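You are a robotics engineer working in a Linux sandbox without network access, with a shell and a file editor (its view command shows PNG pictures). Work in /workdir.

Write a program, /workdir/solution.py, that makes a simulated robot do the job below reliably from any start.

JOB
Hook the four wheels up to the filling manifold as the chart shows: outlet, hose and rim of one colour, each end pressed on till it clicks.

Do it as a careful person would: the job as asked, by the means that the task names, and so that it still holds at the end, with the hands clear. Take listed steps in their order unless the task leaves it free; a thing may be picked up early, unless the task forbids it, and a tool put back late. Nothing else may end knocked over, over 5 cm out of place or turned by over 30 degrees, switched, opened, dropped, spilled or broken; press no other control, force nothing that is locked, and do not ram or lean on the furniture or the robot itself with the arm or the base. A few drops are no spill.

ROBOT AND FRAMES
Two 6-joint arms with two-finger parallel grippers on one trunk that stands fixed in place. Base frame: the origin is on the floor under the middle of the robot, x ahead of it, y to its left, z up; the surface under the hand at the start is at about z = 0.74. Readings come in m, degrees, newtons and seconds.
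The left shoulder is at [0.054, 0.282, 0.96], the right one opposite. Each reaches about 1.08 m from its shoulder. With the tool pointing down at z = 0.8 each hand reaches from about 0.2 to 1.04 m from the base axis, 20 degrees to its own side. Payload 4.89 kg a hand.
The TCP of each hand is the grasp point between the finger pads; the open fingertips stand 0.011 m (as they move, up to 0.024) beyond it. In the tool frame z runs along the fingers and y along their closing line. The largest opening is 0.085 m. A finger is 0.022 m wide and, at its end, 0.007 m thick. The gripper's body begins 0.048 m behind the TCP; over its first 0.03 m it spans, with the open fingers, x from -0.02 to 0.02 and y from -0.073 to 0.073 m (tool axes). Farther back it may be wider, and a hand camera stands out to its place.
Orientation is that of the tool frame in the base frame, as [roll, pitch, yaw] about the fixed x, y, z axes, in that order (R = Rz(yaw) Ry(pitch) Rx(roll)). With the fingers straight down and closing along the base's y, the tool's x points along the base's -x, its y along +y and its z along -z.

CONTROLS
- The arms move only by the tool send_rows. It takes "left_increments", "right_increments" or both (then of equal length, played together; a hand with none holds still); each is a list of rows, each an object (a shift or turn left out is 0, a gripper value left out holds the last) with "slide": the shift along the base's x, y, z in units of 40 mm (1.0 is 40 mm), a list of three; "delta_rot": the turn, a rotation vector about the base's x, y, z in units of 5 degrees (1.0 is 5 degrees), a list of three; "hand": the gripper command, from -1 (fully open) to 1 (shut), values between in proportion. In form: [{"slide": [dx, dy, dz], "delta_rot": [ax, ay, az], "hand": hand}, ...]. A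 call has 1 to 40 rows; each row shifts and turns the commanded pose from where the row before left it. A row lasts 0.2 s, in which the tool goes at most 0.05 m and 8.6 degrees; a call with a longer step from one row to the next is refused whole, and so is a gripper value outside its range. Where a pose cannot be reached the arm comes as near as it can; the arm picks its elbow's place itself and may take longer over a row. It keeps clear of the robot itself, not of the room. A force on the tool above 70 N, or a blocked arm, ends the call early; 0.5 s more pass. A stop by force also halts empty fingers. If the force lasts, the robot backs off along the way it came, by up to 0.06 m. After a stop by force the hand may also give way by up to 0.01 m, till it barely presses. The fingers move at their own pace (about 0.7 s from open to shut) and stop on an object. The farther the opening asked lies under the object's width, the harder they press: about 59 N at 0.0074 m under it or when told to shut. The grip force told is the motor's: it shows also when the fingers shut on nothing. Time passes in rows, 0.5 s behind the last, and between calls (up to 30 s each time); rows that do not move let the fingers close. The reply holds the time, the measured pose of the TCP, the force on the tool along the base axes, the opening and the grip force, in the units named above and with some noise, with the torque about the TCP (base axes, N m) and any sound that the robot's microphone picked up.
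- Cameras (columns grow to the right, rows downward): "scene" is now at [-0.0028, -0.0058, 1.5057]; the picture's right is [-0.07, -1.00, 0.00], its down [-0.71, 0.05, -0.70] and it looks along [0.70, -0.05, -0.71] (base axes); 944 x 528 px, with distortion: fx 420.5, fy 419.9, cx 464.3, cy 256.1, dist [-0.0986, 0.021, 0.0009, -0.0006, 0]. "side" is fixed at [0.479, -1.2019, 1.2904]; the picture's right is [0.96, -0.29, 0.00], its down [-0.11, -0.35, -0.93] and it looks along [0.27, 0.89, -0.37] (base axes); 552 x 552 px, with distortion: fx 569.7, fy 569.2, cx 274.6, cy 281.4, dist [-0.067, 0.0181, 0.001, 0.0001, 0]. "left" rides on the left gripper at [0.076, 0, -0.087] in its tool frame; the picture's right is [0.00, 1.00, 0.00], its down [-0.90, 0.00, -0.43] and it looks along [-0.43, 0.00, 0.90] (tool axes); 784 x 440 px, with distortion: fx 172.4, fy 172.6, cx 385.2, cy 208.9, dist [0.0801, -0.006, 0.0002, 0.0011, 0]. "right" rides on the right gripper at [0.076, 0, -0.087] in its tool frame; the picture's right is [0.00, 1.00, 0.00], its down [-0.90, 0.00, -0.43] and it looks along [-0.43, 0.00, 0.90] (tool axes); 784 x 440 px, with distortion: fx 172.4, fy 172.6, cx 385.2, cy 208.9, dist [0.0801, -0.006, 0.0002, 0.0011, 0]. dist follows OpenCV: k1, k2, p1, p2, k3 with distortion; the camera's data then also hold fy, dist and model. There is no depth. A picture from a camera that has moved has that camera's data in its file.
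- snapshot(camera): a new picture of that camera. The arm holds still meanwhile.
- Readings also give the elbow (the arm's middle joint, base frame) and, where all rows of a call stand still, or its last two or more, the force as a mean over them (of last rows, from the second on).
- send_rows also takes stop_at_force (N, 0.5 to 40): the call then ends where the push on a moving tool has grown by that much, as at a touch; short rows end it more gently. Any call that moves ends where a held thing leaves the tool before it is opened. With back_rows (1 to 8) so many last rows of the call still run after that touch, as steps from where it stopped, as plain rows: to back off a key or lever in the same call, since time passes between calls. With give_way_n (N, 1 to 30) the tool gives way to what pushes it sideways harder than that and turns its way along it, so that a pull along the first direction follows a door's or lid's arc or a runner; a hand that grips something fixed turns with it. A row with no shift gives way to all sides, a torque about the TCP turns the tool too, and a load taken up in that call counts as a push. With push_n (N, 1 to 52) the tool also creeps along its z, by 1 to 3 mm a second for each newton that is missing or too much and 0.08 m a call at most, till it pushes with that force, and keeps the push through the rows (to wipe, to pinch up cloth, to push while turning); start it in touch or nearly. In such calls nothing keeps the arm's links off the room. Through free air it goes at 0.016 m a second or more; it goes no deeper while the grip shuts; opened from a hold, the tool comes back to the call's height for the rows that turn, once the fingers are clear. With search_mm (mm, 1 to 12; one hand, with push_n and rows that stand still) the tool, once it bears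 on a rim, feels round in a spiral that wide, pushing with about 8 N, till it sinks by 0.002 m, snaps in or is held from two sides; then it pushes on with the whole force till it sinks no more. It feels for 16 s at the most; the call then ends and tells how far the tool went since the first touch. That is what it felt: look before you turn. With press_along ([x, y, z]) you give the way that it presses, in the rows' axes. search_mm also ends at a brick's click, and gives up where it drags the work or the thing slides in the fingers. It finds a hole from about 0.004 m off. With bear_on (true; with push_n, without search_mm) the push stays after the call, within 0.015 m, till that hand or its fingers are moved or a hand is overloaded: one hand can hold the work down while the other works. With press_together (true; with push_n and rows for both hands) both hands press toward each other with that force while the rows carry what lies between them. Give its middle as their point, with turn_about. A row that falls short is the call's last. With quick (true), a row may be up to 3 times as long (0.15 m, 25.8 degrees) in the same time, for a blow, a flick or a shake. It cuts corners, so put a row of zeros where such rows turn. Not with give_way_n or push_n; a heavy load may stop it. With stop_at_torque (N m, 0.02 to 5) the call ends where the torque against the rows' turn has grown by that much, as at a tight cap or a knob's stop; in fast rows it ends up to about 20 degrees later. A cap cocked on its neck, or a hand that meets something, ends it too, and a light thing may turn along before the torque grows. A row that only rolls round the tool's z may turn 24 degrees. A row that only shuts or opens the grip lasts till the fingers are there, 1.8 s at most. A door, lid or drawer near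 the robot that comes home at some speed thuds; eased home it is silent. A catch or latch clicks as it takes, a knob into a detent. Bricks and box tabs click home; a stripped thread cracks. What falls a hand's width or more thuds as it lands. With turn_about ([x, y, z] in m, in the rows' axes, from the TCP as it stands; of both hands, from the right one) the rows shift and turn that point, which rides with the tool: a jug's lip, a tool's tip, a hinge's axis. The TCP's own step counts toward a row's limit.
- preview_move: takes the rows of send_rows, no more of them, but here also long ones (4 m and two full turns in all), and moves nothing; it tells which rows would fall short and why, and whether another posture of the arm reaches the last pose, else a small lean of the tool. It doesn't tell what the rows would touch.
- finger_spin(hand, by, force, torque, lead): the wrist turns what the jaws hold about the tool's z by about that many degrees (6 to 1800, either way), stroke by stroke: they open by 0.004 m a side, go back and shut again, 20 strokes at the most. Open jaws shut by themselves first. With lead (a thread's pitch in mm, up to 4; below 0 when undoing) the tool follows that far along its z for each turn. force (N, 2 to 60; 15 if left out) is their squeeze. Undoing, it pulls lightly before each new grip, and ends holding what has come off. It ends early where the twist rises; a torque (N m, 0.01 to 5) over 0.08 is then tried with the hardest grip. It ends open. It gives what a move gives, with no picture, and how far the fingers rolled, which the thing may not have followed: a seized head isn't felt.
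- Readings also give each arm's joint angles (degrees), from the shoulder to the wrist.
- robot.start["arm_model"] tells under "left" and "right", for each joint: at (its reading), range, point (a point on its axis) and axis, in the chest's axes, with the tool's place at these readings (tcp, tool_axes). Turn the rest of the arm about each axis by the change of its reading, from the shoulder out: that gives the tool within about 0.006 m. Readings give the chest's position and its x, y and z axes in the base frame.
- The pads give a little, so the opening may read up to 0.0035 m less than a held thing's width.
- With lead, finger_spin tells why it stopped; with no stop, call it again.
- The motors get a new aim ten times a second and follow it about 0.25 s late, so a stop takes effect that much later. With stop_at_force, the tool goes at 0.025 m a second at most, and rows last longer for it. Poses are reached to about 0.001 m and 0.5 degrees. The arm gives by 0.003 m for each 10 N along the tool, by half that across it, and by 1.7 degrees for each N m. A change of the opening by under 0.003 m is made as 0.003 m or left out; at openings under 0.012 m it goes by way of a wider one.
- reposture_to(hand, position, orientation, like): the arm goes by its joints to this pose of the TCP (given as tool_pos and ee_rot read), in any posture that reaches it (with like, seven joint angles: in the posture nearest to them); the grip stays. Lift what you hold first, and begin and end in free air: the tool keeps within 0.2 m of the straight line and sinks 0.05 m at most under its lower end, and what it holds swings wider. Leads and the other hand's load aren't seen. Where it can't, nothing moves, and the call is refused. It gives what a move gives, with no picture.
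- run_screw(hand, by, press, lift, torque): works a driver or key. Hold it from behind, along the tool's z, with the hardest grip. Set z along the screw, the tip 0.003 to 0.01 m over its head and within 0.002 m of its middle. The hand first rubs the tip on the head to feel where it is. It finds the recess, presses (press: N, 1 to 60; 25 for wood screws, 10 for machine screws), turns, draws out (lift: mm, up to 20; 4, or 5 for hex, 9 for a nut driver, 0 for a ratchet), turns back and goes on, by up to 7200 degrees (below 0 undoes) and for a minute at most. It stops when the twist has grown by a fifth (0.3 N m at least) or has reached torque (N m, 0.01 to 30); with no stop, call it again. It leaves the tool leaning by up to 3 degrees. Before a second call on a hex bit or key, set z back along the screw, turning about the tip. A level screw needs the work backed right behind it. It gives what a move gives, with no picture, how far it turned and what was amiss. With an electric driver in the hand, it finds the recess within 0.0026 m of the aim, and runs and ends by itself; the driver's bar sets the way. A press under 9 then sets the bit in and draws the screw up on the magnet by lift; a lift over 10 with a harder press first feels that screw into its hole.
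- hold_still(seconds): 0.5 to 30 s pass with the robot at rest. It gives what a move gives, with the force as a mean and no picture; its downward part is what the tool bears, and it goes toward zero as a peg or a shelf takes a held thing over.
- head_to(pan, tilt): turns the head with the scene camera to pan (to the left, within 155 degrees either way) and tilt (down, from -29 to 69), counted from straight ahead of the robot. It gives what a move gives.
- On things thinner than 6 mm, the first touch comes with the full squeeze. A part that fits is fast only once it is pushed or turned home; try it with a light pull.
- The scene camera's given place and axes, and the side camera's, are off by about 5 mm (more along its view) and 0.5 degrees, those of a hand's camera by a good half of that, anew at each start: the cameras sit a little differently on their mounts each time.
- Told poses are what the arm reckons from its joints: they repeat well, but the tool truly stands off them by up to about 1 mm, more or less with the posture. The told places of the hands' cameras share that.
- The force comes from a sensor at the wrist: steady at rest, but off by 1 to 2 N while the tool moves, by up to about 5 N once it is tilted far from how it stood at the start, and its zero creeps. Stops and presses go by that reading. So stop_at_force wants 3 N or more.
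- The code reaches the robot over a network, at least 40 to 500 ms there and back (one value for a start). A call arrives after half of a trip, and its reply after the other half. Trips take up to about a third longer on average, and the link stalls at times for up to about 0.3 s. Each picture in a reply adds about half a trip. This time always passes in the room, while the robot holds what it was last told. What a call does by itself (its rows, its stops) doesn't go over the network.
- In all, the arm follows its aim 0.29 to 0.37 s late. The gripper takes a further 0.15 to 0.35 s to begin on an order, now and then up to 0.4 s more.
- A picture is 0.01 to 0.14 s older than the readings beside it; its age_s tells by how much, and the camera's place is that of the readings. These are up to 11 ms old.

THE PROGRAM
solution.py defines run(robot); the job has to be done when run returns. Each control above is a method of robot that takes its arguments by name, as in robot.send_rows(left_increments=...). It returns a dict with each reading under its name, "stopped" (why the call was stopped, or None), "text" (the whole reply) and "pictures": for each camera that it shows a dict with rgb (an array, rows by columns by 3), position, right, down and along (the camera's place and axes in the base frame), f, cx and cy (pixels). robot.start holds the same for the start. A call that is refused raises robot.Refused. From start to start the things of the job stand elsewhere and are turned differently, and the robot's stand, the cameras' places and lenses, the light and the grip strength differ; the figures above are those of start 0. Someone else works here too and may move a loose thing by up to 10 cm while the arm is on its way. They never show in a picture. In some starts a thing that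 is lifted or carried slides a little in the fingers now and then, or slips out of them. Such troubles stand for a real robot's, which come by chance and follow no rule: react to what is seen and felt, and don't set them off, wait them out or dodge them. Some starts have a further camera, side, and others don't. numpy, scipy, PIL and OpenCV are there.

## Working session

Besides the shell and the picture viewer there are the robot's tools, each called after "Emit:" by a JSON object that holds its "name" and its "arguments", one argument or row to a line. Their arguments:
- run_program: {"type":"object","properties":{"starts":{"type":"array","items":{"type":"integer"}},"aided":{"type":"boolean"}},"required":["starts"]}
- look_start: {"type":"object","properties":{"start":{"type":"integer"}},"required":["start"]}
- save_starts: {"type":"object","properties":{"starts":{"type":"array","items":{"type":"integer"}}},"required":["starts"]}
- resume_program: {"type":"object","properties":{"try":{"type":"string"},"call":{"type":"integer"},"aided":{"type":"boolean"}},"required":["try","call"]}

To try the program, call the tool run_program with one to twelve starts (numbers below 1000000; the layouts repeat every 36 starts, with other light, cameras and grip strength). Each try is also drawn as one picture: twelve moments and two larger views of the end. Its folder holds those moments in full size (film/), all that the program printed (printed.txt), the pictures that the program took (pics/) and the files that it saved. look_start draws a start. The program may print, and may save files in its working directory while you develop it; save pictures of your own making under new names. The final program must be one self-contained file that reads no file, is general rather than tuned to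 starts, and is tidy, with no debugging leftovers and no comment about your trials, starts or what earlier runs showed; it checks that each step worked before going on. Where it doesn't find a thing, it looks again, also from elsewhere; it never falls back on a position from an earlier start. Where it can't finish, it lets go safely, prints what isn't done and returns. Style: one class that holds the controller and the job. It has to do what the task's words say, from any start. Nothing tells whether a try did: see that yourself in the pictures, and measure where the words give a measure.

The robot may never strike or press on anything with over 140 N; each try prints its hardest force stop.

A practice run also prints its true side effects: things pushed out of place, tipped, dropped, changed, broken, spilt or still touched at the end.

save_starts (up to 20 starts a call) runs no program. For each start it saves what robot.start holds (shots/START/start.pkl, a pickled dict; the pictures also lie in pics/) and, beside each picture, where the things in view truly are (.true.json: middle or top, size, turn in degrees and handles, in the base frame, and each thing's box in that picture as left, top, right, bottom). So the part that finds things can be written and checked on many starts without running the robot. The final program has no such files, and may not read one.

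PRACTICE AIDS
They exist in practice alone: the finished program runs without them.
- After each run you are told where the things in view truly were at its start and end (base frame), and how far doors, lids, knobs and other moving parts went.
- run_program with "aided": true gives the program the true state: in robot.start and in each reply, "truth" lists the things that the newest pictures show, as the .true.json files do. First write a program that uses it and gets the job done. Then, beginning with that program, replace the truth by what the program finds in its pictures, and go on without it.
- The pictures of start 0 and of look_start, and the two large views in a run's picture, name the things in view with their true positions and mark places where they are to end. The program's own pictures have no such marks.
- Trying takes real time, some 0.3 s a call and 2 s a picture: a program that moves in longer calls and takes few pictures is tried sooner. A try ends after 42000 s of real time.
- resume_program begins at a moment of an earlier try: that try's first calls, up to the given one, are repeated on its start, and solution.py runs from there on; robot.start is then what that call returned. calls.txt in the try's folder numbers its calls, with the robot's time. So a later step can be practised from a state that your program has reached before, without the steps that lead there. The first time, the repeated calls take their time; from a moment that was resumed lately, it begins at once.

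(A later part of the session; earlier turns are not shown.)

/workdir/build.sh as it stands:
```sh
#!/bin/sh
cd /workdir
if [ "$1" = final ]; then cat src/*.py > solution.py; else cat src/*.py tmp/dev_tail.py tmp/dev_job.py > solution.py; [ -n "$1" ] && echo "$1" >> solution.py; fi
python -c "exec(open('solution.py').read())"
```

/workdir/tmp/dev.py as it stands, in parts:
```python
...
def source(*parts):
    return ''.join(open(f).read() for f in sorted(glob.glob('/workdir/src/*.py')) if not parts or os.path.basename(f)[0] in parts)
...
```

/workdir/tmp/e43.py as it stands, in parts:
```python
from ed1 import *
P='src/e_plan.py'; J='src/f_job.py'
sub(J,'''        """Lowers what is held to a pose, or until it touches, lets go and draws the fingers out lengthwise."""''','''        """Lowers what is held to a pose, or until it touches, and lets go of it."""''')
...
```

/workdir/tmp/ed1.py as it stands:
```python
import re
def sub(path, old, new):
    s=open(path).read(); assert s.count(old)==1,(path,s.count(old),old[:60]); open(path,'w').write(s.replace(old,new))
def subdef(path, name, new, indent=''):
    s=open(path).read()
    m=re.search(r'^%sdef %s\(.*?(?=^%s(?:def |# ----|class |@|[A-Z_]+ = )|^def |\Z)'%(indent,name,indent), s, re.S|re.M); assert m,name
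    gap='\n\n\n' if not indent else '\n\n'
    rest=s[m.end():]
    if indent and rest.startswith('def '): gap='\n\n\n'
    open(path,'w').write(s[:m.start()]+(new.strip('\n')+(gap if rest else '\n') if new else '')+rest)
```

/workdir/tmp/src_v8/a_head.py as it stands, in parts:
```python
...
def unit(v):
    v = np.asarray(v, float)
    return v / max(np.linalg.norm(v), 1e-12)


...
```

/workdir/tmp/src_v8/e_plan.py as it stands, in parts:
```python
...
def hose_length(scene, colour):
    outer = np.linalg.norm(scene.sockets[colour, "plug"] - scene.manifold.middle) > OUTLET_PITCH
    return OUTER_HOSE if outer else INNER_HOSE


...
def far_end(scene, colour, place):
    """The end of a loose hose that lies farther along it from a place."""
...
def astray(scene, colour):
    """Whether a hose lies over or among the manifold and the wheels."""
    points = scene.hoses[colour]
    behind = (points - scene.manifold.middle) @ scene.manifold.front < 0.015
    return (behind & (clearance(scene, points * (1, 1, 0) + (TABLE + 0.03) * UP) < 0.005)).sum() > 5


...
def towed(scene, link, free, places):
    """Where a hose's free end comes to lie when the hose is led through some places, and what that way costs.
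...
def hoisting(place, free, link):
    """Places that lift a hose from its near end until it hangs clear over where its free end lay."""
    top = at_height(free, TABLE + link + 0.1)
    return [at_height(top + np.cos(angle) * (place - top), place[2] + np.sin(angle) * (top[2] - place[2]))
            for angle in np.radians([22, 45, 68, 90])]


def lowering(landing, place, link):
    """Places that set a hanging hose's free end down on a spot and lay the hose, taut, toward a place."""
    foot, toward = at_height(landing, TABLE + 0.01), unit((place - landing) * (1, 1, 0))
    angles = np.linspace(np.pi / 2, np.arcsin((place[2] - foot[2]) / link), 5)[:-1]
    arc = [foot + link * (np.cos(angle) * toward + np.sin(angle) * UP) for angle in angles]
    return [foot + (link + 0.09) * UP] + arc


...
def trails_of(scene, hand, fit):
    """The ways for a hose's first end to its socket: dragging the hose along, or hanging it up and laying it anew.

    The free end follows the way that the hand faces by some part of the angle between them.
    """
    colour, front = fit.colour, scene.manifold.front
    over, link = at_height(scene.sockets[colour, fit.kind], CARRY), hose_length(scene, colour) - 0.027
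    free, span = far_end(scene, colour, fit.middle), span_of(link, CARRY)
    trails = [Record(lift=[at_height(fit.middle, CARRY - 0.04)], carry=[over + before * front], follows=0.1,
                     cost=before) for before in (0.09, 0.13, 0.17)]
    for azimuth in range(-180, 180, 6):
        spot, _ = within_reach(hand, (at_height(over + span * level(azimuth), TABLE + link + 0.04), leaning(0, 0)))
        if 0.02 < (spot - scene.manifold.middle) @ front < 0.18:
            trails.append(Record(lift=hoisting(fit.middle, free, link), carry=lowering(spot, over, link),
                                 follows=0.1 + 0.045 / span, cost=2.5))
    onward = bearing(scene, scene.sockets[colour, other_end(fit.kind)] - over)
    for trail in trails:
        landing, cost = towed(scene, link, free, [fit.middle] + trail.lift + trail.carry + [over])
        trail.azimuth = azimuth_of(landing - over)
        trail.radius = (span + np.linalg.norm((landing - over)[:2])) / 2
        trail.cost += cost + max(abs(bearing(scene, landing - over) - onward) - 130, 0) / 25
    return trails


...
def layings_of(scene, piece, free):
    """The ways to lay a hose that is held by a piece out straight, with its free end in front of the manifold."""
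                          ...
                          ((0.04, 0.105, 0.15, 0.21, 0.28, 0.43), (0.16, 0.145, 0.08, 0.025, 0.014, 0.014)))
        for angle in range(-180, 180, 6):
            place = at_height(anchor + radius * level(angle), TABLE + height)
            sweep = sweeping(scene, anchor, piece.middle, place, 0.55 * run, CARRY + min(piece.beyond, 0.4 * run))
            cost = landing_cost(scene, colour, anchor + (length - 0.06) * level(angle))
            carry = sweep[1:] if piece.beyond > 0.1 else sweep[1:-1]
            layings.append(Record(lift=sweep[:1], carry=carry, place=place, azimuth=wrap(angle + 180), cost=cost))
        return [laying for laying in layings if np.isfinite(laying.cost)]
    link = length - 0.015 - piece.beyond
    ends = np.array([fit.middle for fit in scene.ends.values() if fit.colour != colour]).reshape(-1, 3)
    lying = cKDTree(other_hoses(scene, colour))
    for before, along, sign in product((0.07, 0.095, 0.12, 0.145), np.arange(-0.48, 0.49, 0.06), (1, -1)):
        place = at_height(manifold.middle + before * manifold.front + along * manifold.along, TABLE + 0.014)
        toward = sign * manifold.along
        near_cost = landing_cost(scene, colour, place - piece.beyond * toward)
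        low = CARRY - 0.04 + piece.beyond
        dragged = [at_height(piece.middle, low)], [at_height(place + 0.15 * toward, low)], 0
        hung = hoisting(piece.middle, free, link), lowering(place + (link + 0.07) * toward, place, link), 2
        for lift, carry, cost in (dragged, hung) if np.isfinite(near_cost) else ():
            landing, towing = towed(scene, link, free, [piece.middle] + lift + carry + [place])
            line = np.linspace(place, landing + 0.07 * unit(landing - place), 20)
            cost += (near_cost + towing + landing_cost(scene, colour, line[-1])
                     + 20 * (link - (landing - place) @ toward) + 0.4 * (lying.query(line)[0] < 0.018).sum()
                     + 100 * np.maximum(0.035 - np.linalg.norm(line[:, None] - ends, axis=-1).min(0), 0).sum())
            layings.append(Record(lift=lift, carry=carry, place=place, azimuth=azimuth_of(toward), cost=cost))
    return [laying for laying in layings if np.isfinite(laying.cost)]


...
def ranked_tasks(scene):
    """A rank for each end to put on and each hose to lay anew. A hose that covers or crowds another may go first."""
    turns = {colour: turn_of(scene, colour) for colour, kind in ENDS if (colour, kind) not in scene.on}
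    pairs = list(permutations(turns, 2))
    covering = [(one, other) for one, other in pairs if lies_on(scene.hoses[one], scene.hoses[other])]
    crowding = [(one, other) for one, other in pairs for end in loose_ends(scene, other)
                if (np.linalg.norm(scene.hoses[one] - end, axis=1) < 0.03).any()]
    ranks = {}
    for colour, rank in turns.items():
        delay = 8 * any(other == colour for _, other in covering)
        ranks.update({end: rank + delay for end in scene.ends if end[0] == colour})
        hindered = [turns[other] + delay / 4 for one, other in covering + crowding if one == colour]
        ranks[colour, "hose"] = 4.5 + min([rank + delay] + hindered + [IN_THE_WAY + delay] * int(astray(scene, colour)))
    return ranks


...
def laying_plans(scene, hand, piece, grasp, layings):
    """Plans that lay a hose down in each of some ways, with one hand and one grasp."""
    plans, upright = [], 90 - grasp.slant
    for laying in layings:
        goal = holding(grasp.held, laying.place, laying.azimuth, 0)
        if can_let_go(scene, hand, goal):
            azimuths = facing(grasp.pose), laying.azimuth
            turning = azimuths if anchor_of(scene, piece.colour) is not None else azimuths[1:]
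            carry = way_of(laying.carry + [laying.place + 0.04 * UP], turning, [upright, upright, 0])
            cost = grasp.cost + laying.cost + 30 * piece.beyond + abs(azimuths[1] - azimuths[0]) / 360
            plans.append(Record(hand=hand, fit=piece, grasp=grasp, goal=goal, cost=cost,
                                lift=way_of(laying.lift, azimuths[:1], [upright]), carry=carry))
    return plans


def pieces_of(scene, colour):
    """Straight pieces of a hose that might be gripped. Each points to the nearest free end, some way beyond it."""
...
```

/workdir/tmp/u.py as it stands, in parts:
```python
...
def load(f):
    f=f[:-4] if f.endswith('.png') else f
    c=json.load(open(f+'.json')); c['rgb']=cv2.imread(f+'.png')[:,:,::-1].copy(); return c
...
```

View /workdir/tmp/o.png

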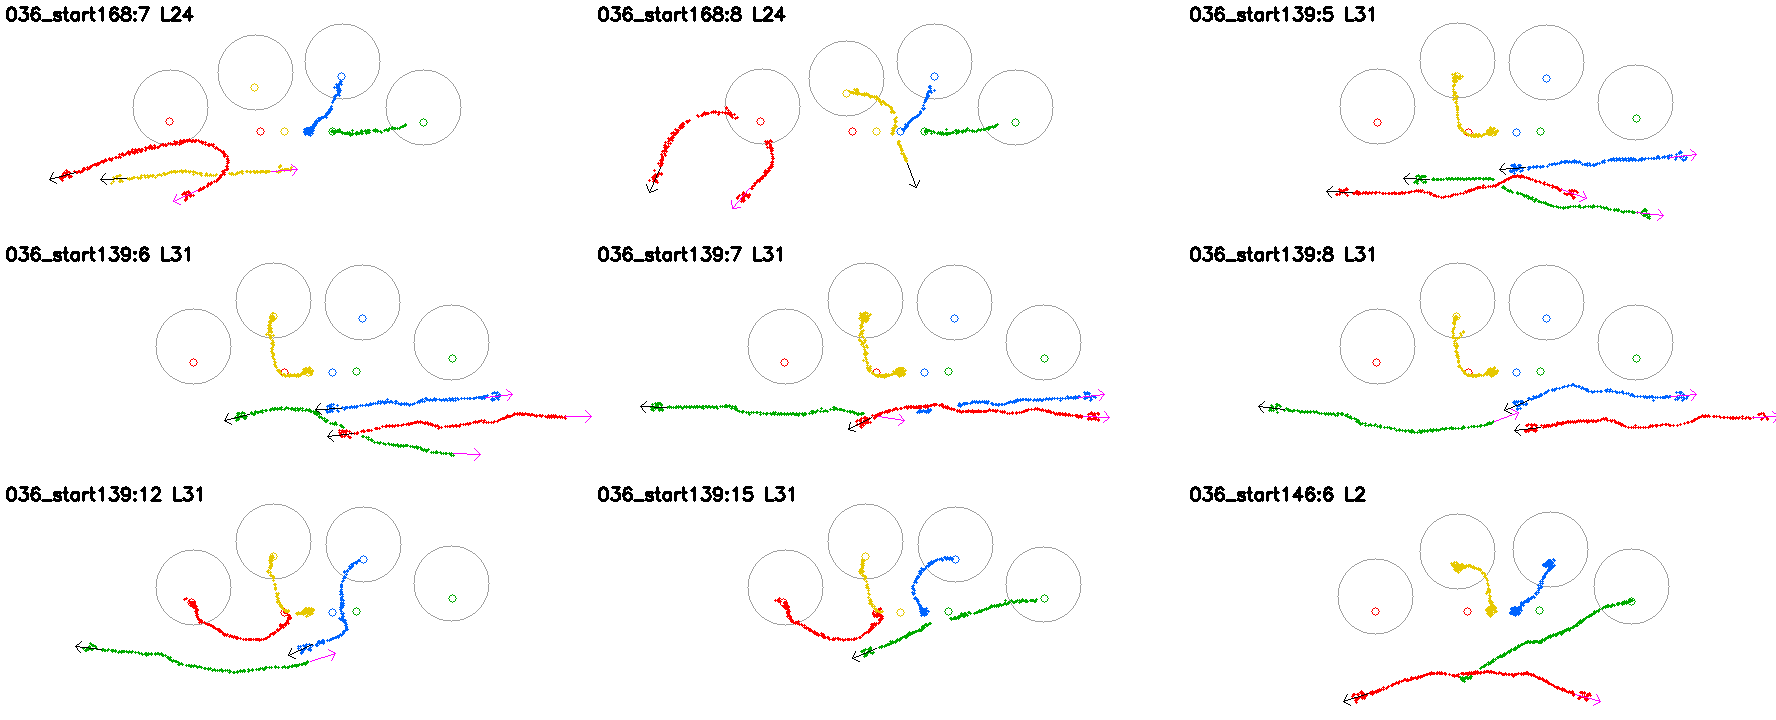

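```bash
cd /workdir && PYTHONPATH=tmp python - <<'E'
from ed1 import *
p='src/e_plan.py'
sub(p,'''    link = length - 0.015 - piece.beyond
''','''    link, hanging = length - 0.015 - piece.beyond, length + 0.04 - piece.beyond
''')
sub(p,'''        hung = hoisting(piece.middle, free, link), lowering(place + (link + 0.07) * toward, place, link), 2
''','''        touchdown = place + 0.95 * hanging * toward - max(before - 0.085, 0) * manifold.front
        hung = hoisting(piece.middle, free, hanging - 0.02), lowering(touchdown, place, hanging, 0.06), 1.5
''')
sub(p,'''def lowering(landing, place, link):
    """Places that set a hanging hose's free end down on a spot and lay the hose, taut, toward a place."""''','''def lowering(landing, place, link, drop):
    """Places that let a hanging hose's free end down by some drop onto a spot and lay the hose, taut, toward a place."""''')
sub(p,'''    return [foot + (link + 0.09) * UP] + arc''','''    return [foot + (link + drop) * UP] + arc''')
sub(p,'''carry=lowering(spot, over, link),''','''carry=lowering(spot, over, link, 0.09),''')
sub(p,'''            cost = grasp.cost + laying.cost + 30 * piece.beyond + abs(azimuths[1] - azimuths[0]) / 360
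''','''            cost = (grasp.cost + laying.cost + 14 * piece.beyond / hose_length(scene, piece.colour)
                    + abs(azimuths[1] - azimuths[0]) / 360)
''')
sub(p,'''        delay = 8 * any(''','''        delay = 12 * any(''')
sub(p,'''delay / 4 for one''','''delay / 6 for one''')
E
timeout 550 python tmp/rq.py shift runs/036_start{156:1,150:1,168:1,134:1,138:1,147:3,43:9,139:10:12:15} runs/029_start98:2:13 runs/029_start86:7:8
```

```text
036:156 1 right red hose cost 9.3 | grasp c0.1  beyond 0.06 | hang True to [ 0.68 -0.11  0.77] az -90 
        -> right red hose cost 12.1 | grasp c0.1  beyond 0.06 | hang True to [ 0.68 -0.23  0.77] az -90 3.7s
036:150 1 right red hose cost 8.8 | grasp c0.0  beyond 0.16 | hang True to [ 0.71 -0.23  0.77] az -89 
        -> left red hose cost 12.8 | grasp c1.3  beyond 0.06 | hang False to [ 0.69 -0.29  0.77] az 91 6.6s
036:168 1 left red hose cost 9.0 | grasp c0.0  beyond 0.16 | hang True to [0.68 0.17 0.77] az 91 
        -> right red hose cost 14.5 | grasp c0.0  beyond 0.16 | hang False to [ 0.68 -0.37  0.77] az 91 3.8s
036:134 1 right green hose cost 11.6 | grasp c1.4  beyond 0.06 | hang True to [ 0.69 -0.58  0.78] az 91 
        -> right green hose cost 16.4 | grasp c1.4  beyond 0.06 | hang True to [ 0.68 -0.28  0.78] az -89 3.1s
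036:138 1 right green hose cost 5.8 | grasp c0.3  beyond 0.10 | hang True to [ 0.71 -0.12  0.77] az -90 
        -> left green hose cost 7.8 | grasp c0.3  beyond 0.10 | hang False to [0.68 0.18 0.77] az -90 4.9s
036:147 3 right green hose cost 8.4 | grasp c0.7  beyond 0.06 | hang True to [ 0.75 -0.02  0.78] az -90 
        -> left green hose cost 13.7 | grasp c0.0  beyond 0.16 | hang False to [0.75 0.1  0.77] az -90 7.4s
036:43 9 right blue hose cost 7.4 | grasp c0.7  beyond 0.10 | hang True to [ 0.73 -0.29  0.78] az -89 
        -> right blue hose cost 12.4 | grasp c0.7  beyond 0.10 | hang False to [ 0.73 -0.29  0.78] az -89 1.3s
036:139 10 right blue hose cost 7.6 | grasp c0.7  beyond 0.16 | hang True to [ 0.71 -0.35  0.78] az -90 
        -> right blue hose cost 15.2 | grasp c0.7  beyond 0.16 | hang False to [ 0.71 -0.35  0.78] az -90 2.1s
036:139 12 right blue hose cost 3.4 | grasp c0.4  beyond 0.09 | hang False to [ 0.76 -0.23  0.81] az 30 
        -> right blue hose cost 4.7 | grasp c0.3  beyond 0.09 | hang False to [ 0.76 -0.23  0.81] az 30 3.9s
036:139 15 right green hose cost 7.8 | grasp c0.4  beyond 0.24 | hang False to [ 0.78 -0.17  0.82] az -72 
        -> right green hose cost 8.1 | grasp c0.4  beyond 0.24 | hang False to [ 0.78 -0.17  0.82] az -72 5.9s
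029:98 2 right red hose cost 4.6 | grasp c0.7  beyond 0.06 | hang True to [ 0.68 -0.16  0.78] az -89 
        -> right red hose cost 5.6 | grasp c2.3  beyond 0.10 | hang False to [ 0.71 -0.53  0.78] az 91 6.6s
029:98 13 right blue hose cost 8.5 | grasp c3.9  beyond 0.06 | hang True to [0.68 0.14 0.77] az -89 
        -> right blue hose cost 12.5 | grasp c3.9  beyond 0.06 | hang False to [0.68 0.2  0.77] az -89 3.1s
029:86 7 right blue hose cost 5.6 | grasp c0.7  beyond 0.06 | hang True to [ 0.73 -0.14  0.78] az -90 
        -> right blue hose cost 7.3 | grasp c0.7  beyond 0.06 | hang False to [ 0.78 -0.39  0.78] az 90 3.0s
029:86 8 left green hose cost 2.1 | grasp c0.0  beyond 0.06 | hang False to [ 0.73 -0.15  0.77] az 90 
        -> left green hose cost 2.4 | grasp c0.0  beyond 0.06 | hang False to [ 0.73 -0.15  0.77] az 90 4.4s
```

```bash
cd /workdir && cat > tmp/e44.py <<'E'
import sys,re; sys.path.insert(0,'tmp')
from dev import *
exec(source())
np.set_printoptions(precision=3,suppress=True,linewidth=200)
s=pickle.load(open('runs/036_start156/scene01.pkl','rb'))
piece=[p for p in pieces_of(s,'red') if p.beyond==0.06 and p.middle[0]<0.72][0]
free=far_end(s,'red',piece.middle+0.06*piece.axis)
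L=[l for l in layings_of(s,piece,free) if len(l.lift)>1]
for l in sorted(L,key=lambda l:l.cost)[:4]:
    land,c=towed(s,0.365,free,[piece.middle]+l.lift+l.carry+[l.place])
    print(l.place,l.azimuth,l.cost,land,c, towed(s,0.365,free,[piece.middle]+l.lift))
print(np.array(l.lift+l.carry))
E
python tmp/e44.py
```

```text
[ 0.679 -0.359  0.754] 89.90494785437123 8.102911430145312 [ 0.698 -0.139  0.75 ] 3.106137821688326 (array([ 0.873, -0.218,  0.875]), np.float64(0.1594030497413636))
[ 0.679 -0.239  0.754] -90.09505214562878 8.692447264727267 [ 0.698 -0.46   0.75 ] 3.1061378216883284 (array([ 0.873, -0.218,  0.875]), np.float64(0.1594030497413636))
[ 0.679 -0.299  0.754] 89.90494785437123 8.996571167959592 [ 0.698 -0.079  0.75 ] 3.106137821688326 (array([ 0.873, -0.218,  0.875]), np.float64(0.1594030497413636))
[ 0.653 -0.479  0.754] 89.90494785437123 9.012921359738346 [ 0.687 -0.257  0.75 ] 2.954500073179602 (array([ 0.873, -0.218,  0.875]), np.float64(0.1594030497413636))
[[ 0.698 -0.248  0.938]
 [ 0.74  -0.241  1.099]
 [ 0.803 -0.23   1.205]
 [ 0.873 -0.218  1.24 ]
 [ 0.714 -0.08   1.23 ]
 [ 0.714 -0.08   1.17 ]
 [ 0.69  -0.238  1.138]
 [ 0.67  -0.372  1.048]
 [ 0.656 -0.463  0.913]]
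```

```bash
cd /workdir && PYTHONPATH=tmp python - <<'E'
from ed1 import *
p='src/e_plan.py'
sub(p,'''    link, hanging = length - 0.015 - piece.beyond, length + 0.04 - piece.beyond
''','''    link = length + 0.035 - piece.beyond
''')
sub(p,'''        touchdown = place + 0.95 * hanging * toward - max(before - 0.085, 0) * manifold.front
        hung = hoisting(piece.middle, free, hanging - 0.02), lowering(touchdown, place, hanging, 0.06), 1.5
''','''        touchdown = place + 0.96 * link * toward - max(before - 0.085, 0) * manifold.front
        hung = hoisting(piece.middle, free, link - 0.03), lowering(touchdown, place, link), 1
''')
sub(p,'''def lowering(landing, place, link, drop):
    """Places that let a hanging hose's free end down by some drop onto a spot and lay the hose, taut, toward a place."""''','''def lowering(landing, place, link):
    """Places that set a hanging hose's free end down on a spot and lay the hose, taut, toward a place."""''')
sub(p,'''    return [foot + (link + drop) * UP] + arc''','''    return [foot + (link + 0.09) * UP] + arc''')
sub(p,'''carry=lowering(spot, over, link, 0.09),''','''carry=lowering(spot, over, link),''')
sub(p,'''landing + 0.07 * unit(landing - place)''','''landing + 0.02 * unit(landing - place)''')
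E
timeout 550 python tmp/rq.py shift runs/036_start{156:1:5,150:1,168:1,134:1:2:5,138:1:5,147:3,43:9,139:5:6:7:10,146:6} runs/029_start98:2:13 runs/029_start86:7:8
```

```text
036:156 1 right red hose cost 9.3 | grasp c0.1  beyond 0.06 | hang True to [ 0.68 -0.11  0.77] az -90 
        -> right red hose cost 9.2 | grasp c0.1  beyond 0.10 | hang True to [ 0.68 -0.17  0.77] az -90 3.4s
036:156 5 left blue hose cost 4.5 | grasp c2.5  beyond 0.06 | hang False to [0.73 0.49 0.78] az -90 
        -> left blue hose cost 5.5 | grasp c2.5  beyond 0.06 | hang False to [0.73 0.49 0.78] az -90 4.5s
036:150 1 right red hose cost 8.8 | grasp c0.0  beyond 0.16 | hang True to [ 0.71 -0.23  0.77] az -89 
        -> left red hose cost 8.9 | grasp c0.0  beyond 0.16 | hang True to [0.68 0.12 0.77] az 91 6.1s
036:168 1 left red hose cost 9.0 | grasp c0.0  beyond 0.16 | hang True to [0.68 0.17 0.77] az 91 
        -> right red hose cost 9.5 | grasp c0.0  beyond 0.16 | hang False to [ 0.68 -0.37  0.77] az 91 3.3s
036:134 1 right green hose cost 11.6 | grasp c1.4  beyond 0.06 | hang True to [ 0.69 -0.58  0.78] az 91 
        -> right green hose cost 10.8 | grasp c1.4  beyond 0.06 | hang True to [ 0.66 -0.22  0.78] az -89 3.0s
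036:134 2 right blue hose cost 2.2 | grasp c0.4  beyond 0.06 | hang False to [ 0.74 -0.58  0.77] az 91 
        -> right blue hose cost 3.2 | grasp c0.4  beyond 0.06 | hang False to [ 0.74 -0.58  0.77] az 91 2.5s
036:134 5 left red hose cost 2.5 | grasp c0.7  beyond 0.06 | hang False to [0.7  0.33 0.78] az -89 
        -> left red hose cost 2.6 | grasp c0.7  beyond 0.06 | hang False to [0.7  0.33 0.78] az -89 6.0s
036:138 1 right green hose cost 5.8 | grasp c0.3  beyond 0.10 | hang True to [ 0.71 -0.12  0.77] az -90 
        -> right green hose cost 5.3 | grasp c0.3  beyond 0.10 | hang True to [ 0.71 -0.12  0.77] az -90 4.6s
036:138 5 right blue hose cost 2.6 | grasp c0.7  beyond 0.06 | hang False to [ 0.73 -0.49  0.78] az 90 
        -> right blue hose cost 3.5 | grasp c0.7  beyond 0.06 | hang False to [ 0.73 -0.49  0.78] az 90 4.7s
036:147 3 right green hose cost 8.4 | grasp c0.7  beyond 0.06 | hang True to [ 0.75 -0.02  0.78] az -90 
        -> left green hose cost 7.8 | grasp c0.0  beyond 0.16 | hang False to [0.73 0.22 0.77] az -90 6.5s
036:43 9 right blue hose cost 7.4 | grasp c0.7  beyond 0.10 | hang True to [ 0.73 -0.29  0.78] az -89 
        -> right blue hose cost 7.8 | grasp c0.7  beyond 0.10 | hang True to [ 0.73 -0.29  0.78] az -89 1.3s
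036:139 5 right red hose cost 2.9 | grasp c0.7  beyond 0.06 | hang False to [ 0.71 -0.54  0.78] az 90 
        -> right red hose cost 3.1 | grasp c0.7  beyond 0.06 | hang False to [ 0.71 -0.54  0.78] az 90 6.5s
036:139 6 left green hose cost 2.6 | grasp c0.7  beyond 0.06 | hang False to [0.73 0.43 0.78] az -90 
        -> left green hose cost 2.8 | grasp c0.7  beyond 0.06 | hang False to [0.73 0.43 0.78] az -90 6.5s
036:139 7 right red hose cost 3.6 | grasp c1.3  beyond 0.06 | hang False to [ 0.71 -0.54  0.78] az 90 
        -> right red hose cost 3.3 | grasp c1.1  beyond 0.06 | hang False to [ 0.71 -0.54  0.78] az 90 6.3s
036:139 10 right blue hose cost 7.6 | grasp c0.7  beyond 0.16 | hang True to [ 0.71 -0.35  0.78] az -90 
        -> right blue hose cost 9.4 | grasp c0.7  beyond 0.16 | hang True to [ 0.71 -0.29  0.78] az -90 1.9s
036:146 6 right red hose cost 2.9 | grasp c0.0  beyond 0.06 | hang False to [ 0.74 -0.53  0.77] az 90 
        -> right red hose cost 2.9 | grasp c0.0  beyond 0.06 | hang False to [ 0.74 -0.53  0.77] az 90 6.5s
029:98 2 right red hose cost 4.6 | grasp c0.7  beyond 0.06 | hang True to [ 0.68 -0.16  0.78] az -89 
        -> right red hose cost 4.3 | grasp c0.7  beyond 0.06 | hang True to [ 0.68 -0.16  0.78] az -89 6.4s
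029:98 13 right blue hose cost 8.5 | grasp c3.9  beyond 0.06 | hang True to [0.68 0.14 0.77] az -89 
        -> right blue hose cost 8.7 | grasp c3.9  beyond 0.06 | hang True to [ 0.71 -0.16  0.77] az -89 2.8s
029:86 7 right blue hose cost 5.6 | grasp c0.7  beyond 0.06 | hang True to [ 0.73 -0.14  0.78] az -90 
        -> left blue hose cost 5.5 | grasp c0.7  beyond 0.10 | hang False to [0.75 0.52 0.78] az -90 2.7s
029:86 8 left green hose cost 2.1 | grasp c0.0  beyond 0.06 | hang False to [ 0.73 -0.15  0.77] az 90 
        -> left green hose cost 2.4 | grasp c0.0  beyond 0.06 | hang False to [ 0.73 -0.15  0.77] az 90 4.2s
```

```bash
cd /workdir && PYTHONPATH=tmp python - <<'E'
from ed1 import *
p='src/e_plan.py'
sub(p,'''        hindered = [turns[other] + delay / 6 for one, other in covering + crowding if one == colour]
        ranks[colour, "hose"] = 4.5 + min([rank + delay] + hindered + [IN_THE_WAY + delay] * int(astray(scene, colour)))
''','''        hindered = [turns[other] + delay / 6 for one, other in covering + crowding if one == colour]
        own = min(rank, IN_THE_WAY) if astray(scene, colour) else rank
        ranks[colour, "hose"] = 4 + min([own + delay] + hindered)
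''')
E
./build.sh "WheelHookUp.MOST_STEPS=1"
```

```text
(no output)
```

Emit:
{"name": "run_program", "arguments": {
  "starts": [156,150,168,134,138,120,114,98,111],
  "aided": true
}}

```text
start 156: the program ran to its end; ended at 192 s after 39 calls; force stops 0; side effects: none; picture: runs/038_start156/film.png
truly, at the start (base frame, m): red filling hose middle [0.806, -0.327, 0.764]; red hose plug middle [0.656, -0.202, 0.755], turned 24.0 degrees; red valve chuck middle [0.877, -0.226, 0.798], turned -153.0 degrees; green filling hose middle [0.676, -0.044, 0.744]; green hose plug middle [0.692, 0.205, 0.749], turned 173.0 degrees; green valve chuck middle [0.648, -0.284, 0.749], turned 138.0 degrees; yellow filling hose middle [0.723, 0.272, 0.745]; yellow hose plug middle [0.707, 0.45, 0.749], turned -168.0 degrees; yellow valve chuck middle [0.734, 0.101, 0.749], turned -172.0 degrees; blue filling hose middle [0.724, -0.157, 0.745]; blue hose plug middle [0.728, 0.022, 0.749], turned -173.0 degrees; blue valve chuck middle [0.717, -0.329, 0.749], turned -179.0 degrees; green-rimmed wheel middle [0.837, -0.268, 0.779], turned -90.0 degrees; red-rimmed wheel middle [0.845, 0.272, 0.779], turned -90.0 degrees
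truly, at the end (base frame, m): red filling hose middle [0.671, -0.286, 0.75]; red hose plug middle [0.653, -0.534, 0.749], turned 178.0 degrees; red valve chuck middle [0.708, -0.047, 0.749], turned -9.0 degrees; green filling hose middle [0.676, -0.044, 0.744]; green hose plug middle [0.692, 0.205, 0.749], turned 176.0 degrees; green valve chuck middle [0.648, -0.284, 0.749], turned 170.0 degrees; yellow filling hose middle [0.723, 0.272, 0.745]; yellow hose plug middle [0.707, 0.45, 0.749], turned -168.0 degrees; yellow valve chuck middle [0.734, 0.101, 0.749], turned -172.0 degrees; blue filling hose middle [0.724, -0.157, 0.745]; blue hose plug middle [0.728, 0.022, 0.749], turned 178.0 degrees; blue valve chuck middle [0.717, -0.329, 0.749], turned 178.0 degrees
Not done: these hose ends are not clicked on: red plug, red chuck, yellow plug, yellow chuck, green plug, green chuck, blue plug, blue chuck

start 150: the program ran to its end; ended at 219 s after 48 calls; force stops 0; side effects: none; picture: runs/038_start150/film.png
truly, at the start (base frame, m): red filling hose middle [0.84, 0.032, 0.789]; red hose plug middle [0.688, 0.171, 0.749], turned -160.0 degrees; green filling hose middle [0.658, -0.173, 0.744]; green hose plug middle [0.688, 0.074, 0.749], turned -175.0 degrees; green valve chuck middle [0.632, -0.412, 0.749], turned -178.0 degrees; yellow filling hose middle [0.731, 0.162, 0.745]; yellow hose plug middle [0.738, 0.341, 0.749], turned -178.0 degrees; yellow valve chuck middle [0.719, -0.009, 0.749], turned 176.0 degrees; blue filling hose middle [0.736, -0.284, 0.745]; blue hose plug middle [0.719, -0.106, 0.749], turned -166.0 degrees; blue valve chuck middle [0.75, -0.455, 0.749], turned -169.0 degrees; green-rimmed wheel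 middle [0.835, -0.325, 0.779], turned -89.0 degrees; red-rimmed wheel middle [0.846, 0.227, 0.779], turned -90.0 degrees; blue-rimmed wheel middle [0.95, -0.148, 0.779], turned -90.0 degrees
truly, at the end (base frame, m): red filling hose middle [0.672, 0.182, 0.789]; red hose plug middle [0.702, 0.412, 0.749], turned -4.0 degrees; red valve chuck middle [0.669, 0.09, 0.752], turned 8.0 degrees; green filling hose middle [0.658, -0.172, 0.744]; green hose plug middle [0.688, 0.074, 0.749], turned 173.0 degrees; green valve chuck middle [0.632, -0.412, 0.749], turned 174.0 degrees; yellow filling hose middle [0.731, 0.162, 0.745]; yellow hose plug middle [0.738, 0.341, 0.749], turned 177.0 degrees; yellow valve chuck middle [0.719, -0.009, 0.749], turned 177.0 degrees; blue filling hose middle [0.736, -0.284, 0.745]; blue hose plug middle [0.719, -0.106, 0.749], turned -166.0 degrees; blue valve chuck middle [0.75, -0.455, 0.749], turned -169.0 degrees
Not done: these hose ends are not clicked on: red plug, red chuck, yellow plug, yellow chuck, green plug, green chuck, blue plug, blue chuck

start 168: the program ran to its end; ended at 140 s after 33 calls; force stops 0; side effects: none; picture: runs/038_start168/film.png
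truly, at the start (base frame, m): red filling hose middle [0.759, 0.185, 0.768]; red hose plug middle [0.675, 0.404, 0.749], turned -171.0 degrees; red valve chuck middle [0.94, 0.054, 0.791], turned 72.0 degrees; green filling hose middle [0.649, -0.134, 0.744]; green hose plug middle [0.692, 0.108, 0.749], turned 171.0 degrees; green valve chuck middle [0.645, -0.373, 0.749], turned -179.0 degrees; yellow filling hose middle [0.715, 0.203, 0.745]; yellow hose plug middle [0.705, 0.382, 0.749], turned -170.0 degrees; yellow valve chuck middle [0.72, 0.032, 0.749], turned -174.0 degrees; blue filling hose middle [0.734, -0.272, 0.745]; blue hose plug middle [0.728, -0.093, 0.749], turned -170.0 degrees; blue valve chuck middle [0.736, -0.443, 0.749], turned -173.0 degrees; green-rimmed wheel middle [0.855, -0.265, 0.779], turned -90.0 degrees; red-rimmed wheel middle [0.855, 0.265, 0.779], turned -90.0 degrees; blue-rimmed wheel middle [0.948, -0.095, 0.779], turned -90.0 degrees
truly, at the end (base frame, m): red filling hose middle [0.759, 0.185, 0.768]; red hose plug middle [0.675, 0.404, 0.749], turned -171.0 degrees; red valve chuck middle [0.94, 0.054, 0.791], turned 72.0 degrees; green filling hose middle [0.649, -0.134, 0.744]; green hose plug middle [0.692, 0.108, 0.749], turned 171.0 degrees; green valve chuck middle [0.645, -0.373, 0.749], turned -179.0 degrees; yellow filling hose middle [0.715, 0.203, 0.745]; yellow hose plug middle [0.705, 0.382, 0.749], turned -178.0 degrees; yellow valve chuck middle [0.72, 0.032, 0.749], turned -178.0 degrees; blue filling hose middle [0.734, -0.272, 0.745]; blue hose plug middle [0.728, -0.093, 0.749], turned -170.0 degrees; blue valve chuck middle [0.736, -0.443, 0.749], turned -173.0 degrees
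Not done: these hose ends are not clicked on: red plug, red chuck, yellow plug, yellow chuck, green plug, green chuck, blue plug, blue chuck

start 134: the program ran to its end; ended at 218 s after 48 calls; force stops 0; side effects: none; picture: runs/038_start134/film.png
truly, at the start (base frame, m): red filling hose middle [0.674, -0.016, 0.744]; red hose plug middle [0.652, 0.232, 0.749], turned -179.0 degrees; red valve chuck middle [0.71, -0.256, 0.749], turned -175.0 degrees; green filling hose middle [0.911, -0.316, 0.746]; green hose plug middle [1.127, -0.428, 0.749], turned 55.0 degrees; green valve chuck middle [0.678, -0.294, 0.75], turned -170.0 degrees; yellow filling hose middle [0.745, 0.176, 0.745]; yellow hose plug middle [0.762, 0.354, 0.749], turned -178.0 degrees; yellow valve chuck middle [0.726, 0.006, 0.749], turned 178.0 degrees; blue filling hose middle [0.751, -0.267, 0.745]; blue hose plug middle [0.747, -0.088, 0.749], turned -176.0 degrees; blue valve chuck middle [0.748, -0.439, 0.749], turned -177.0 degrees; green-rimmed wheel middle [0.868, -0.367, 0.779], turned -90.0 degrees; red-rimmed wheel middle [0.855, 0.165, 0.779], turned -90.0 degrees
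truly, at the end (base frame, m): red filling hose middle [0.679, -0.022, 0.744]; red hose plug middle [0.652, 0.226, 0.749], turned -176.0 degrees; red valve chuck middle [0.705, -0.262, 0.749], turned -172.0 degrees; green filling hose middle [0.626, -0.403, 0.747]; green hose plug middle [0.705, -0.628, 0.749], turned 34.0 degrees; green valve chuck middle [0.647, -0.172, 0.749], turned 156.0 degrees; yellow filling hose middle [0.745, 0.176, 0.745]; yellow hose plug middle [0.762, 0.354, 0.749], turned -178.0 degrees; yellow valve chuck middle [0.726, 0.006, 0.749], turned 178.0 degrees; blue filling hose middle [0.751, -0.267, 0.745]; blue hose plug middle [0.747, -0.088, 0.749], turned -180.0 degrees; blue valve chuck middle [0.748, -0.439, 0.749], turned -180.0 degrees
Not done: these hose ends are not clicked on: red plug, red chuck, yellow plug, yellow chuck, green plug, green chuck, blue plug, blue chuck

start 138: the program ran to its end; ended at 204 s after 54 calls; force stops 0; side effects: none; picture: runs/038_start138/film.png
truly, at the start (base frame, m): red filling hose middle [0.66, 0.007, 0.744]; red hose plug middle [0.684, 0.255, 0.749], turned 179.0 degrees; red valve chuck middle [0.64, -0.234, 0.749], turned 178.0 degrees; green filling hose middle [0.714, -0.118, 0.756]; green hose plug middle [0.797, 0.109, 0.789], turned 152.0 degrees; green valve chuck middle [0.695, -0.354, 0.749], turned -150.0 degrees; yellow filling hose middle [0.723, 0.268, 0.745]; yellow hose plug middle [0.703, 0.446, 0.749], turned -167.0 degrees; yellow valve chuck middle [0.737, 0.097, 0.749], turned -171.0 degrees; blue filling hose middle [0.748, -0.237, 0.745]; blue hose plug middle [0.725, -0.059, 0.749], turned -163.0 degrees; blue valve chuck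 middle [0.766, -0.407, 0.749], turned -168.0 degrees; red-rimmed wheel middle [0.85, 0.27, 0.779], turned -92.0 degrees
truly, at the end (base frame, m): red filling hose middle [0.66, 0.007, 0.744]; red hose plug middle [0.685, 0.255, 0.749], turned 173.0 degrees; red valve chuck middle [0.64, -0.234, 0.749], turned 175.0 degrees; green filling hose middle [0.714, -0.118, 0.756]; green hose plug middle [0.797, 0.109, 0.789], turned 152.0 degrees; green valve chuck middle [0.695, -0.354, 0.749], turned -150.0 degrees; yellow filling hose middle [0.768, 0.141, 0.842]; yellow hose plug middle [0.8, 0.025, 0.822], turned 70.0 degrees; yellow valve chuck middle [0.669, 0.231, 0.759], turned 125.0 degrees; blue filling hose middle [0.748, -0.237, 0.745]; blue hose plug middle [0.725, -0.059, 0.749], turned -163.0 degrees; blue valve chuck middle [0.766, -0.407, 0.749], turned -168.0 degrees
Not done: these hose ends are not clicked on: red plug, red chuck, yellow chuck, green plug, green chuck, blue plug, blue chuck

start 120: the program ran to its end; ended at 218 s after 48 calls; force stops 0; side effects: none; picture: runs/038_start120/film.png
truly, at the start (base frame, m): red filling hose middle [0.806, -0.327, 0.764]; red hose plug middle [0.656, -0.202, 0.755], turned 24.0 degrees; red valve chuck middle [0.877, -0.226, 0.798], turned -153.0 degrees; green filling hose middle [0.676, -0.044, 0.744]; green hose plug middle [0.692, 0.205, 0.749], turned 173.0 degrees; green valve chuck middle [0.648, -0.284, 0.749], turned 138.0 degrees; yellow filling hose middle [0.723, 0.272, 0.745]; yellow hose plug middle [0.707, 0.45, 0.749], turned -168.0 degrees; yellow valve chuck middle [0.734, 0.101, 0.749], turned -172.0 degrees; blue filling hose middle [0.724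, -0.157, 0.745]; blue hose plug middle [0.728, 0.022, 0.749], turned -173.0 degrees; blue valve chuck middle [0.717, -0.329, 0.749], turned -179.0 degrees; green-rimmed wheel middle [0.837, -0.268, 0.779], turned -90.0 degrees
truly, at the end (base frame, m): red filling hose middle [0.672, -0.287, 0.749]; red hose plug middle [0.656, -0.535, 0.749], turned 179.0 degrees; red valve chuck middle [0.711, -0.049, 0.749], turned -11.0 degrees; green filling hose middle [0.676, -0.044, 0.744]; green hose plug middle [0.692, 0.205, 0.749], turned 176.0 degrees; green valve chuck middle [0.648, -0.284, 0.749], turned 170.0 degrees; yellow filling hose middle [0.723, 0.272, 0.745]; yellow hose plug middle [0.707, 0.45, 0.749], turned -168.0 degrees; yellow valve chuck middle [0.734, 0.101, 0.749], turned -172.0 degrees; blue filling hose middle [0.724, -0.157, 0.745]; blue hose plug middle [0.728, 0.022, 0.749], turned 178.0 degrees; blue valve chuck middle [0.717, -0.329, 0.749], turned 178.0 degrees
Not done: these hose ends are not clicked on: red plug, red chuck, yellow plug, yellow chuck, green plug, green chuck, blue plug, blue chuck

start 114: the program ran to its end; ended at 233 s after 48 calls; force stops 0; side effects: none; picture: runs/038_start114/film.png
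truly, at the start (base frame, m): red filling hose middle [0.84, 0.032, 0.789]; red hose plug middle [0.688, 0.171, 0.749], turned -160.0 degrees; green filling hose middle [0.658, -0.173, 0.744]; green hose plug middle [0.688, 0.074, 0.749], turned -175.0 degrees; green valve chuck middle [0.632, -0.412, 0.749], turned -178.0 degrees; yellow filling hose middle [0.731, 0.162, 0.745]; yellow hose plug middle [0.738, 0.341, 0.749], turned -178.0 degrees; yellow valve chuck middle [0.719, -0.009, 0.749], turned 176.0 degrees; blue filling hose middle [0.736, -0.284, 0.745]; blue hose plug middle [0.719, -0.106, 0.749], turned -166.0 degrees; blue valve chuck middle [0.75, -0.455, 0.749], turned -169.0 degrees; red-rimmed wheel middle [0.846, 0.227, 0.779], turned -90.0 degrees; green-rimmed wheel middle [0.835, -0.325, 0.779], turned -89.0 degrees
truly, at the end (base frame, m): red filling hose middle [0.732, -0.236, 0.751]; red hose plug middle [0.721, -0.445, 0.749], turned 165.0 degrees; red valve chuck middle [0.617, -0.21, 0.749], turned 157.0 degrees; green filling hose middle [0.626, -0.175, 0.744]; green hose plug middle [0.686, 0.062, 0.749], turned 158.0 degrees; green valve chuck middle [0.631, -0.412, 0.749], turned -175.0 degrees; yellow filling hose middle [0.73, 0.162, 0.745]; yellow hose plug middle [0.738, 0.341, 0.749], turned 177.0 degrees; yellow valve chuck middle [0.719, -0.009, 0.749], turned 177.0 degrees; blue filling hose middle [0.736, -0.284, 0.745]; blue hose plug middle [0.719, -0.106, 0.749], turned -175.0 degrees; blue valve chuck middle [0.75, -0.455, 0.749], turned -175.0 degrees
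Not done: these hose ends are not clicked on: red plug, red chuck, yellow plug, yellow chuck, green plug, green chuck, blue plug, blue chuck

start 98: the program ran to its end; ended at 191 s after 39 calls; force stops 0; side effects: none; picture: runs/038_start98/film.png
truly, at the start (base frame, m): red filling hose middle [0.674, -0.016, 0.744]; red hose plug middle [0.652, 0.232, 0.749], turned -179.0 degrees; red valve chuck middle [0.71, -0.256, 0.749], turned -175.0 degrees; green filling hose middle [0.911, -0.316, 0.746]; green hose plug middle [1.127, -0.428, 0.749], turned 55.0 degrees; green valve chuck middle [0.678, -0.294, 0.75], turned -170.0 degrees; yellow filling hose middle [0.745, 0.176, 0.745]; yellow hose plug middle [0.762, 0.354, 0.749], turned -178.0 degrees; yellow valve chuck middle [0.726, 0.006, 0.749], turned 178.0 degrees; blue filling hose middle [0.751, -0.267, 0.745]; blue hose plug middle [0.747, -0.088, 0.749], turned -176.0 degrees; blue valve chuck middle [0.748, -0.439, 0.749], turned -177.0 degrees; green-rimmed wheel middle [0.868, -0.367, 0.779], turned -90.0 degrees; red-rimmed wheel middle [0.855, 0.165, 0.779], turned -90.0 degrees
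truly, at the end (base frame, m): red filling hose middle [0.674, -0.016, 0.744]; red hose plug middle [0.652, 0.232, 0.749], turned -179.0 degrees; red valve chuck middle [0.71, -0.256, 0.749], turned -175.0 degrees; green filling hose middle [0.683, -0.43, 0.751]; green hose plug middle [0.719, -0.674, 0.749], turned -164.0 degrees; green valve chuck middle [0.68, -0.19, 0.751], turned 3.0 degrees; yellow filling hose middle [0.745, 0.176, 0.745]; yellow hose plug middle [0.762, 0.354, 0.749], turned -178.0 degrees; yellow valve chuck middle [0.726, 0.006, 0.749], turned 178.0 degrees; blue filling hose middle [0.751, -0.267, 0.745]; blue hose plug middle [0.747, -0.088, 0.749], turned -180.0 degrees; blue valve chuck middle [0.748, -0.439, 0.749], turned -180.0 degrees
Not done: these hose ends are not clicked on: red plug, red chuck, yellow plug, yellow chuck, green plug, green chuck, blue plug, blue chuck

start 111: the program ran to its end; ended at 198 s after 39 calls; force stops 0; side effects: none; picture: runs/038_start111/film.png
truly, at the start (base frame, m): red filling hose middle [0.715, 0.186, 0.744]; red hose plug middle [0.743, 0.433, 0.749], turned -179.0 degrees; red valve chuck middle [0.693, -0.055, 0.749], turned -178.0 degrees; green filling hose middle [0.759, -0.024, 0.762]; green hose plug middle [0.929, 0.085, 0.756], turned 98.0 degrees; green valve chuck middle [0.707, -0.241, 0.749], turned -20.0 degrees; yellow filling hose middle [0.792, 0.345, 0.745]; yellow hose plug middle [0.808, 0.523, 0.749], turned -178.0 degrees; yellow valve chuck middle [0.773, 0.175, 0.749], turned 178.0 degrees; blue filling hose middle [0.79, -0.171, 0.745]; blue hose plug middle [0.761, 0.006, 0.749], turned -162.0 degrees; blue valve chuck middle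 [0.814, -0.341, 0.749], turned -166.0 degrees; green-rimmed wheel middle [0.902, -0.176, 0.779], turned -88.0 degrees
truly, at the end (base frame, m): red filling hose middle [0.715, 0.186, 0.744]; red hose plug middle [0.743, 0.433, 0.749], turned 175.0 degrees; red valve chuck middle [0.693, -0.055, 0.749], turned 179.0 degrees; green filling hose middle [0.725, -0.204, 0.747]; green hose plug middle [0.751, -0.447, 0.749], turned 1.0 degrees; green valve chuck middle [0.727, 0.033, 0.749], turned 175.0 degrees; yellow filling hose middle [0.792, 0.345, 0.745]; yellow hose plug middle [0.808, 0.523, 0.749], turned -178.0 degrees; yellow valve chuck middle [0.773, 0.175, 0.749], turned 178.0 degrees; blue filling hose middle [0.786, -0.171, 0.745]; blue hose plug middle [0.76, 0.006, 0.749], turned -177.0 degrees; blue valve chuck middle [0.814, -0.341, 0.749], turned -171.0 degrees
Not done: these hose ends are not clicked on: red plug, red chuck, yellow plug, yellow chuck, green plug, green chuck, blue plug, blue chuck
```

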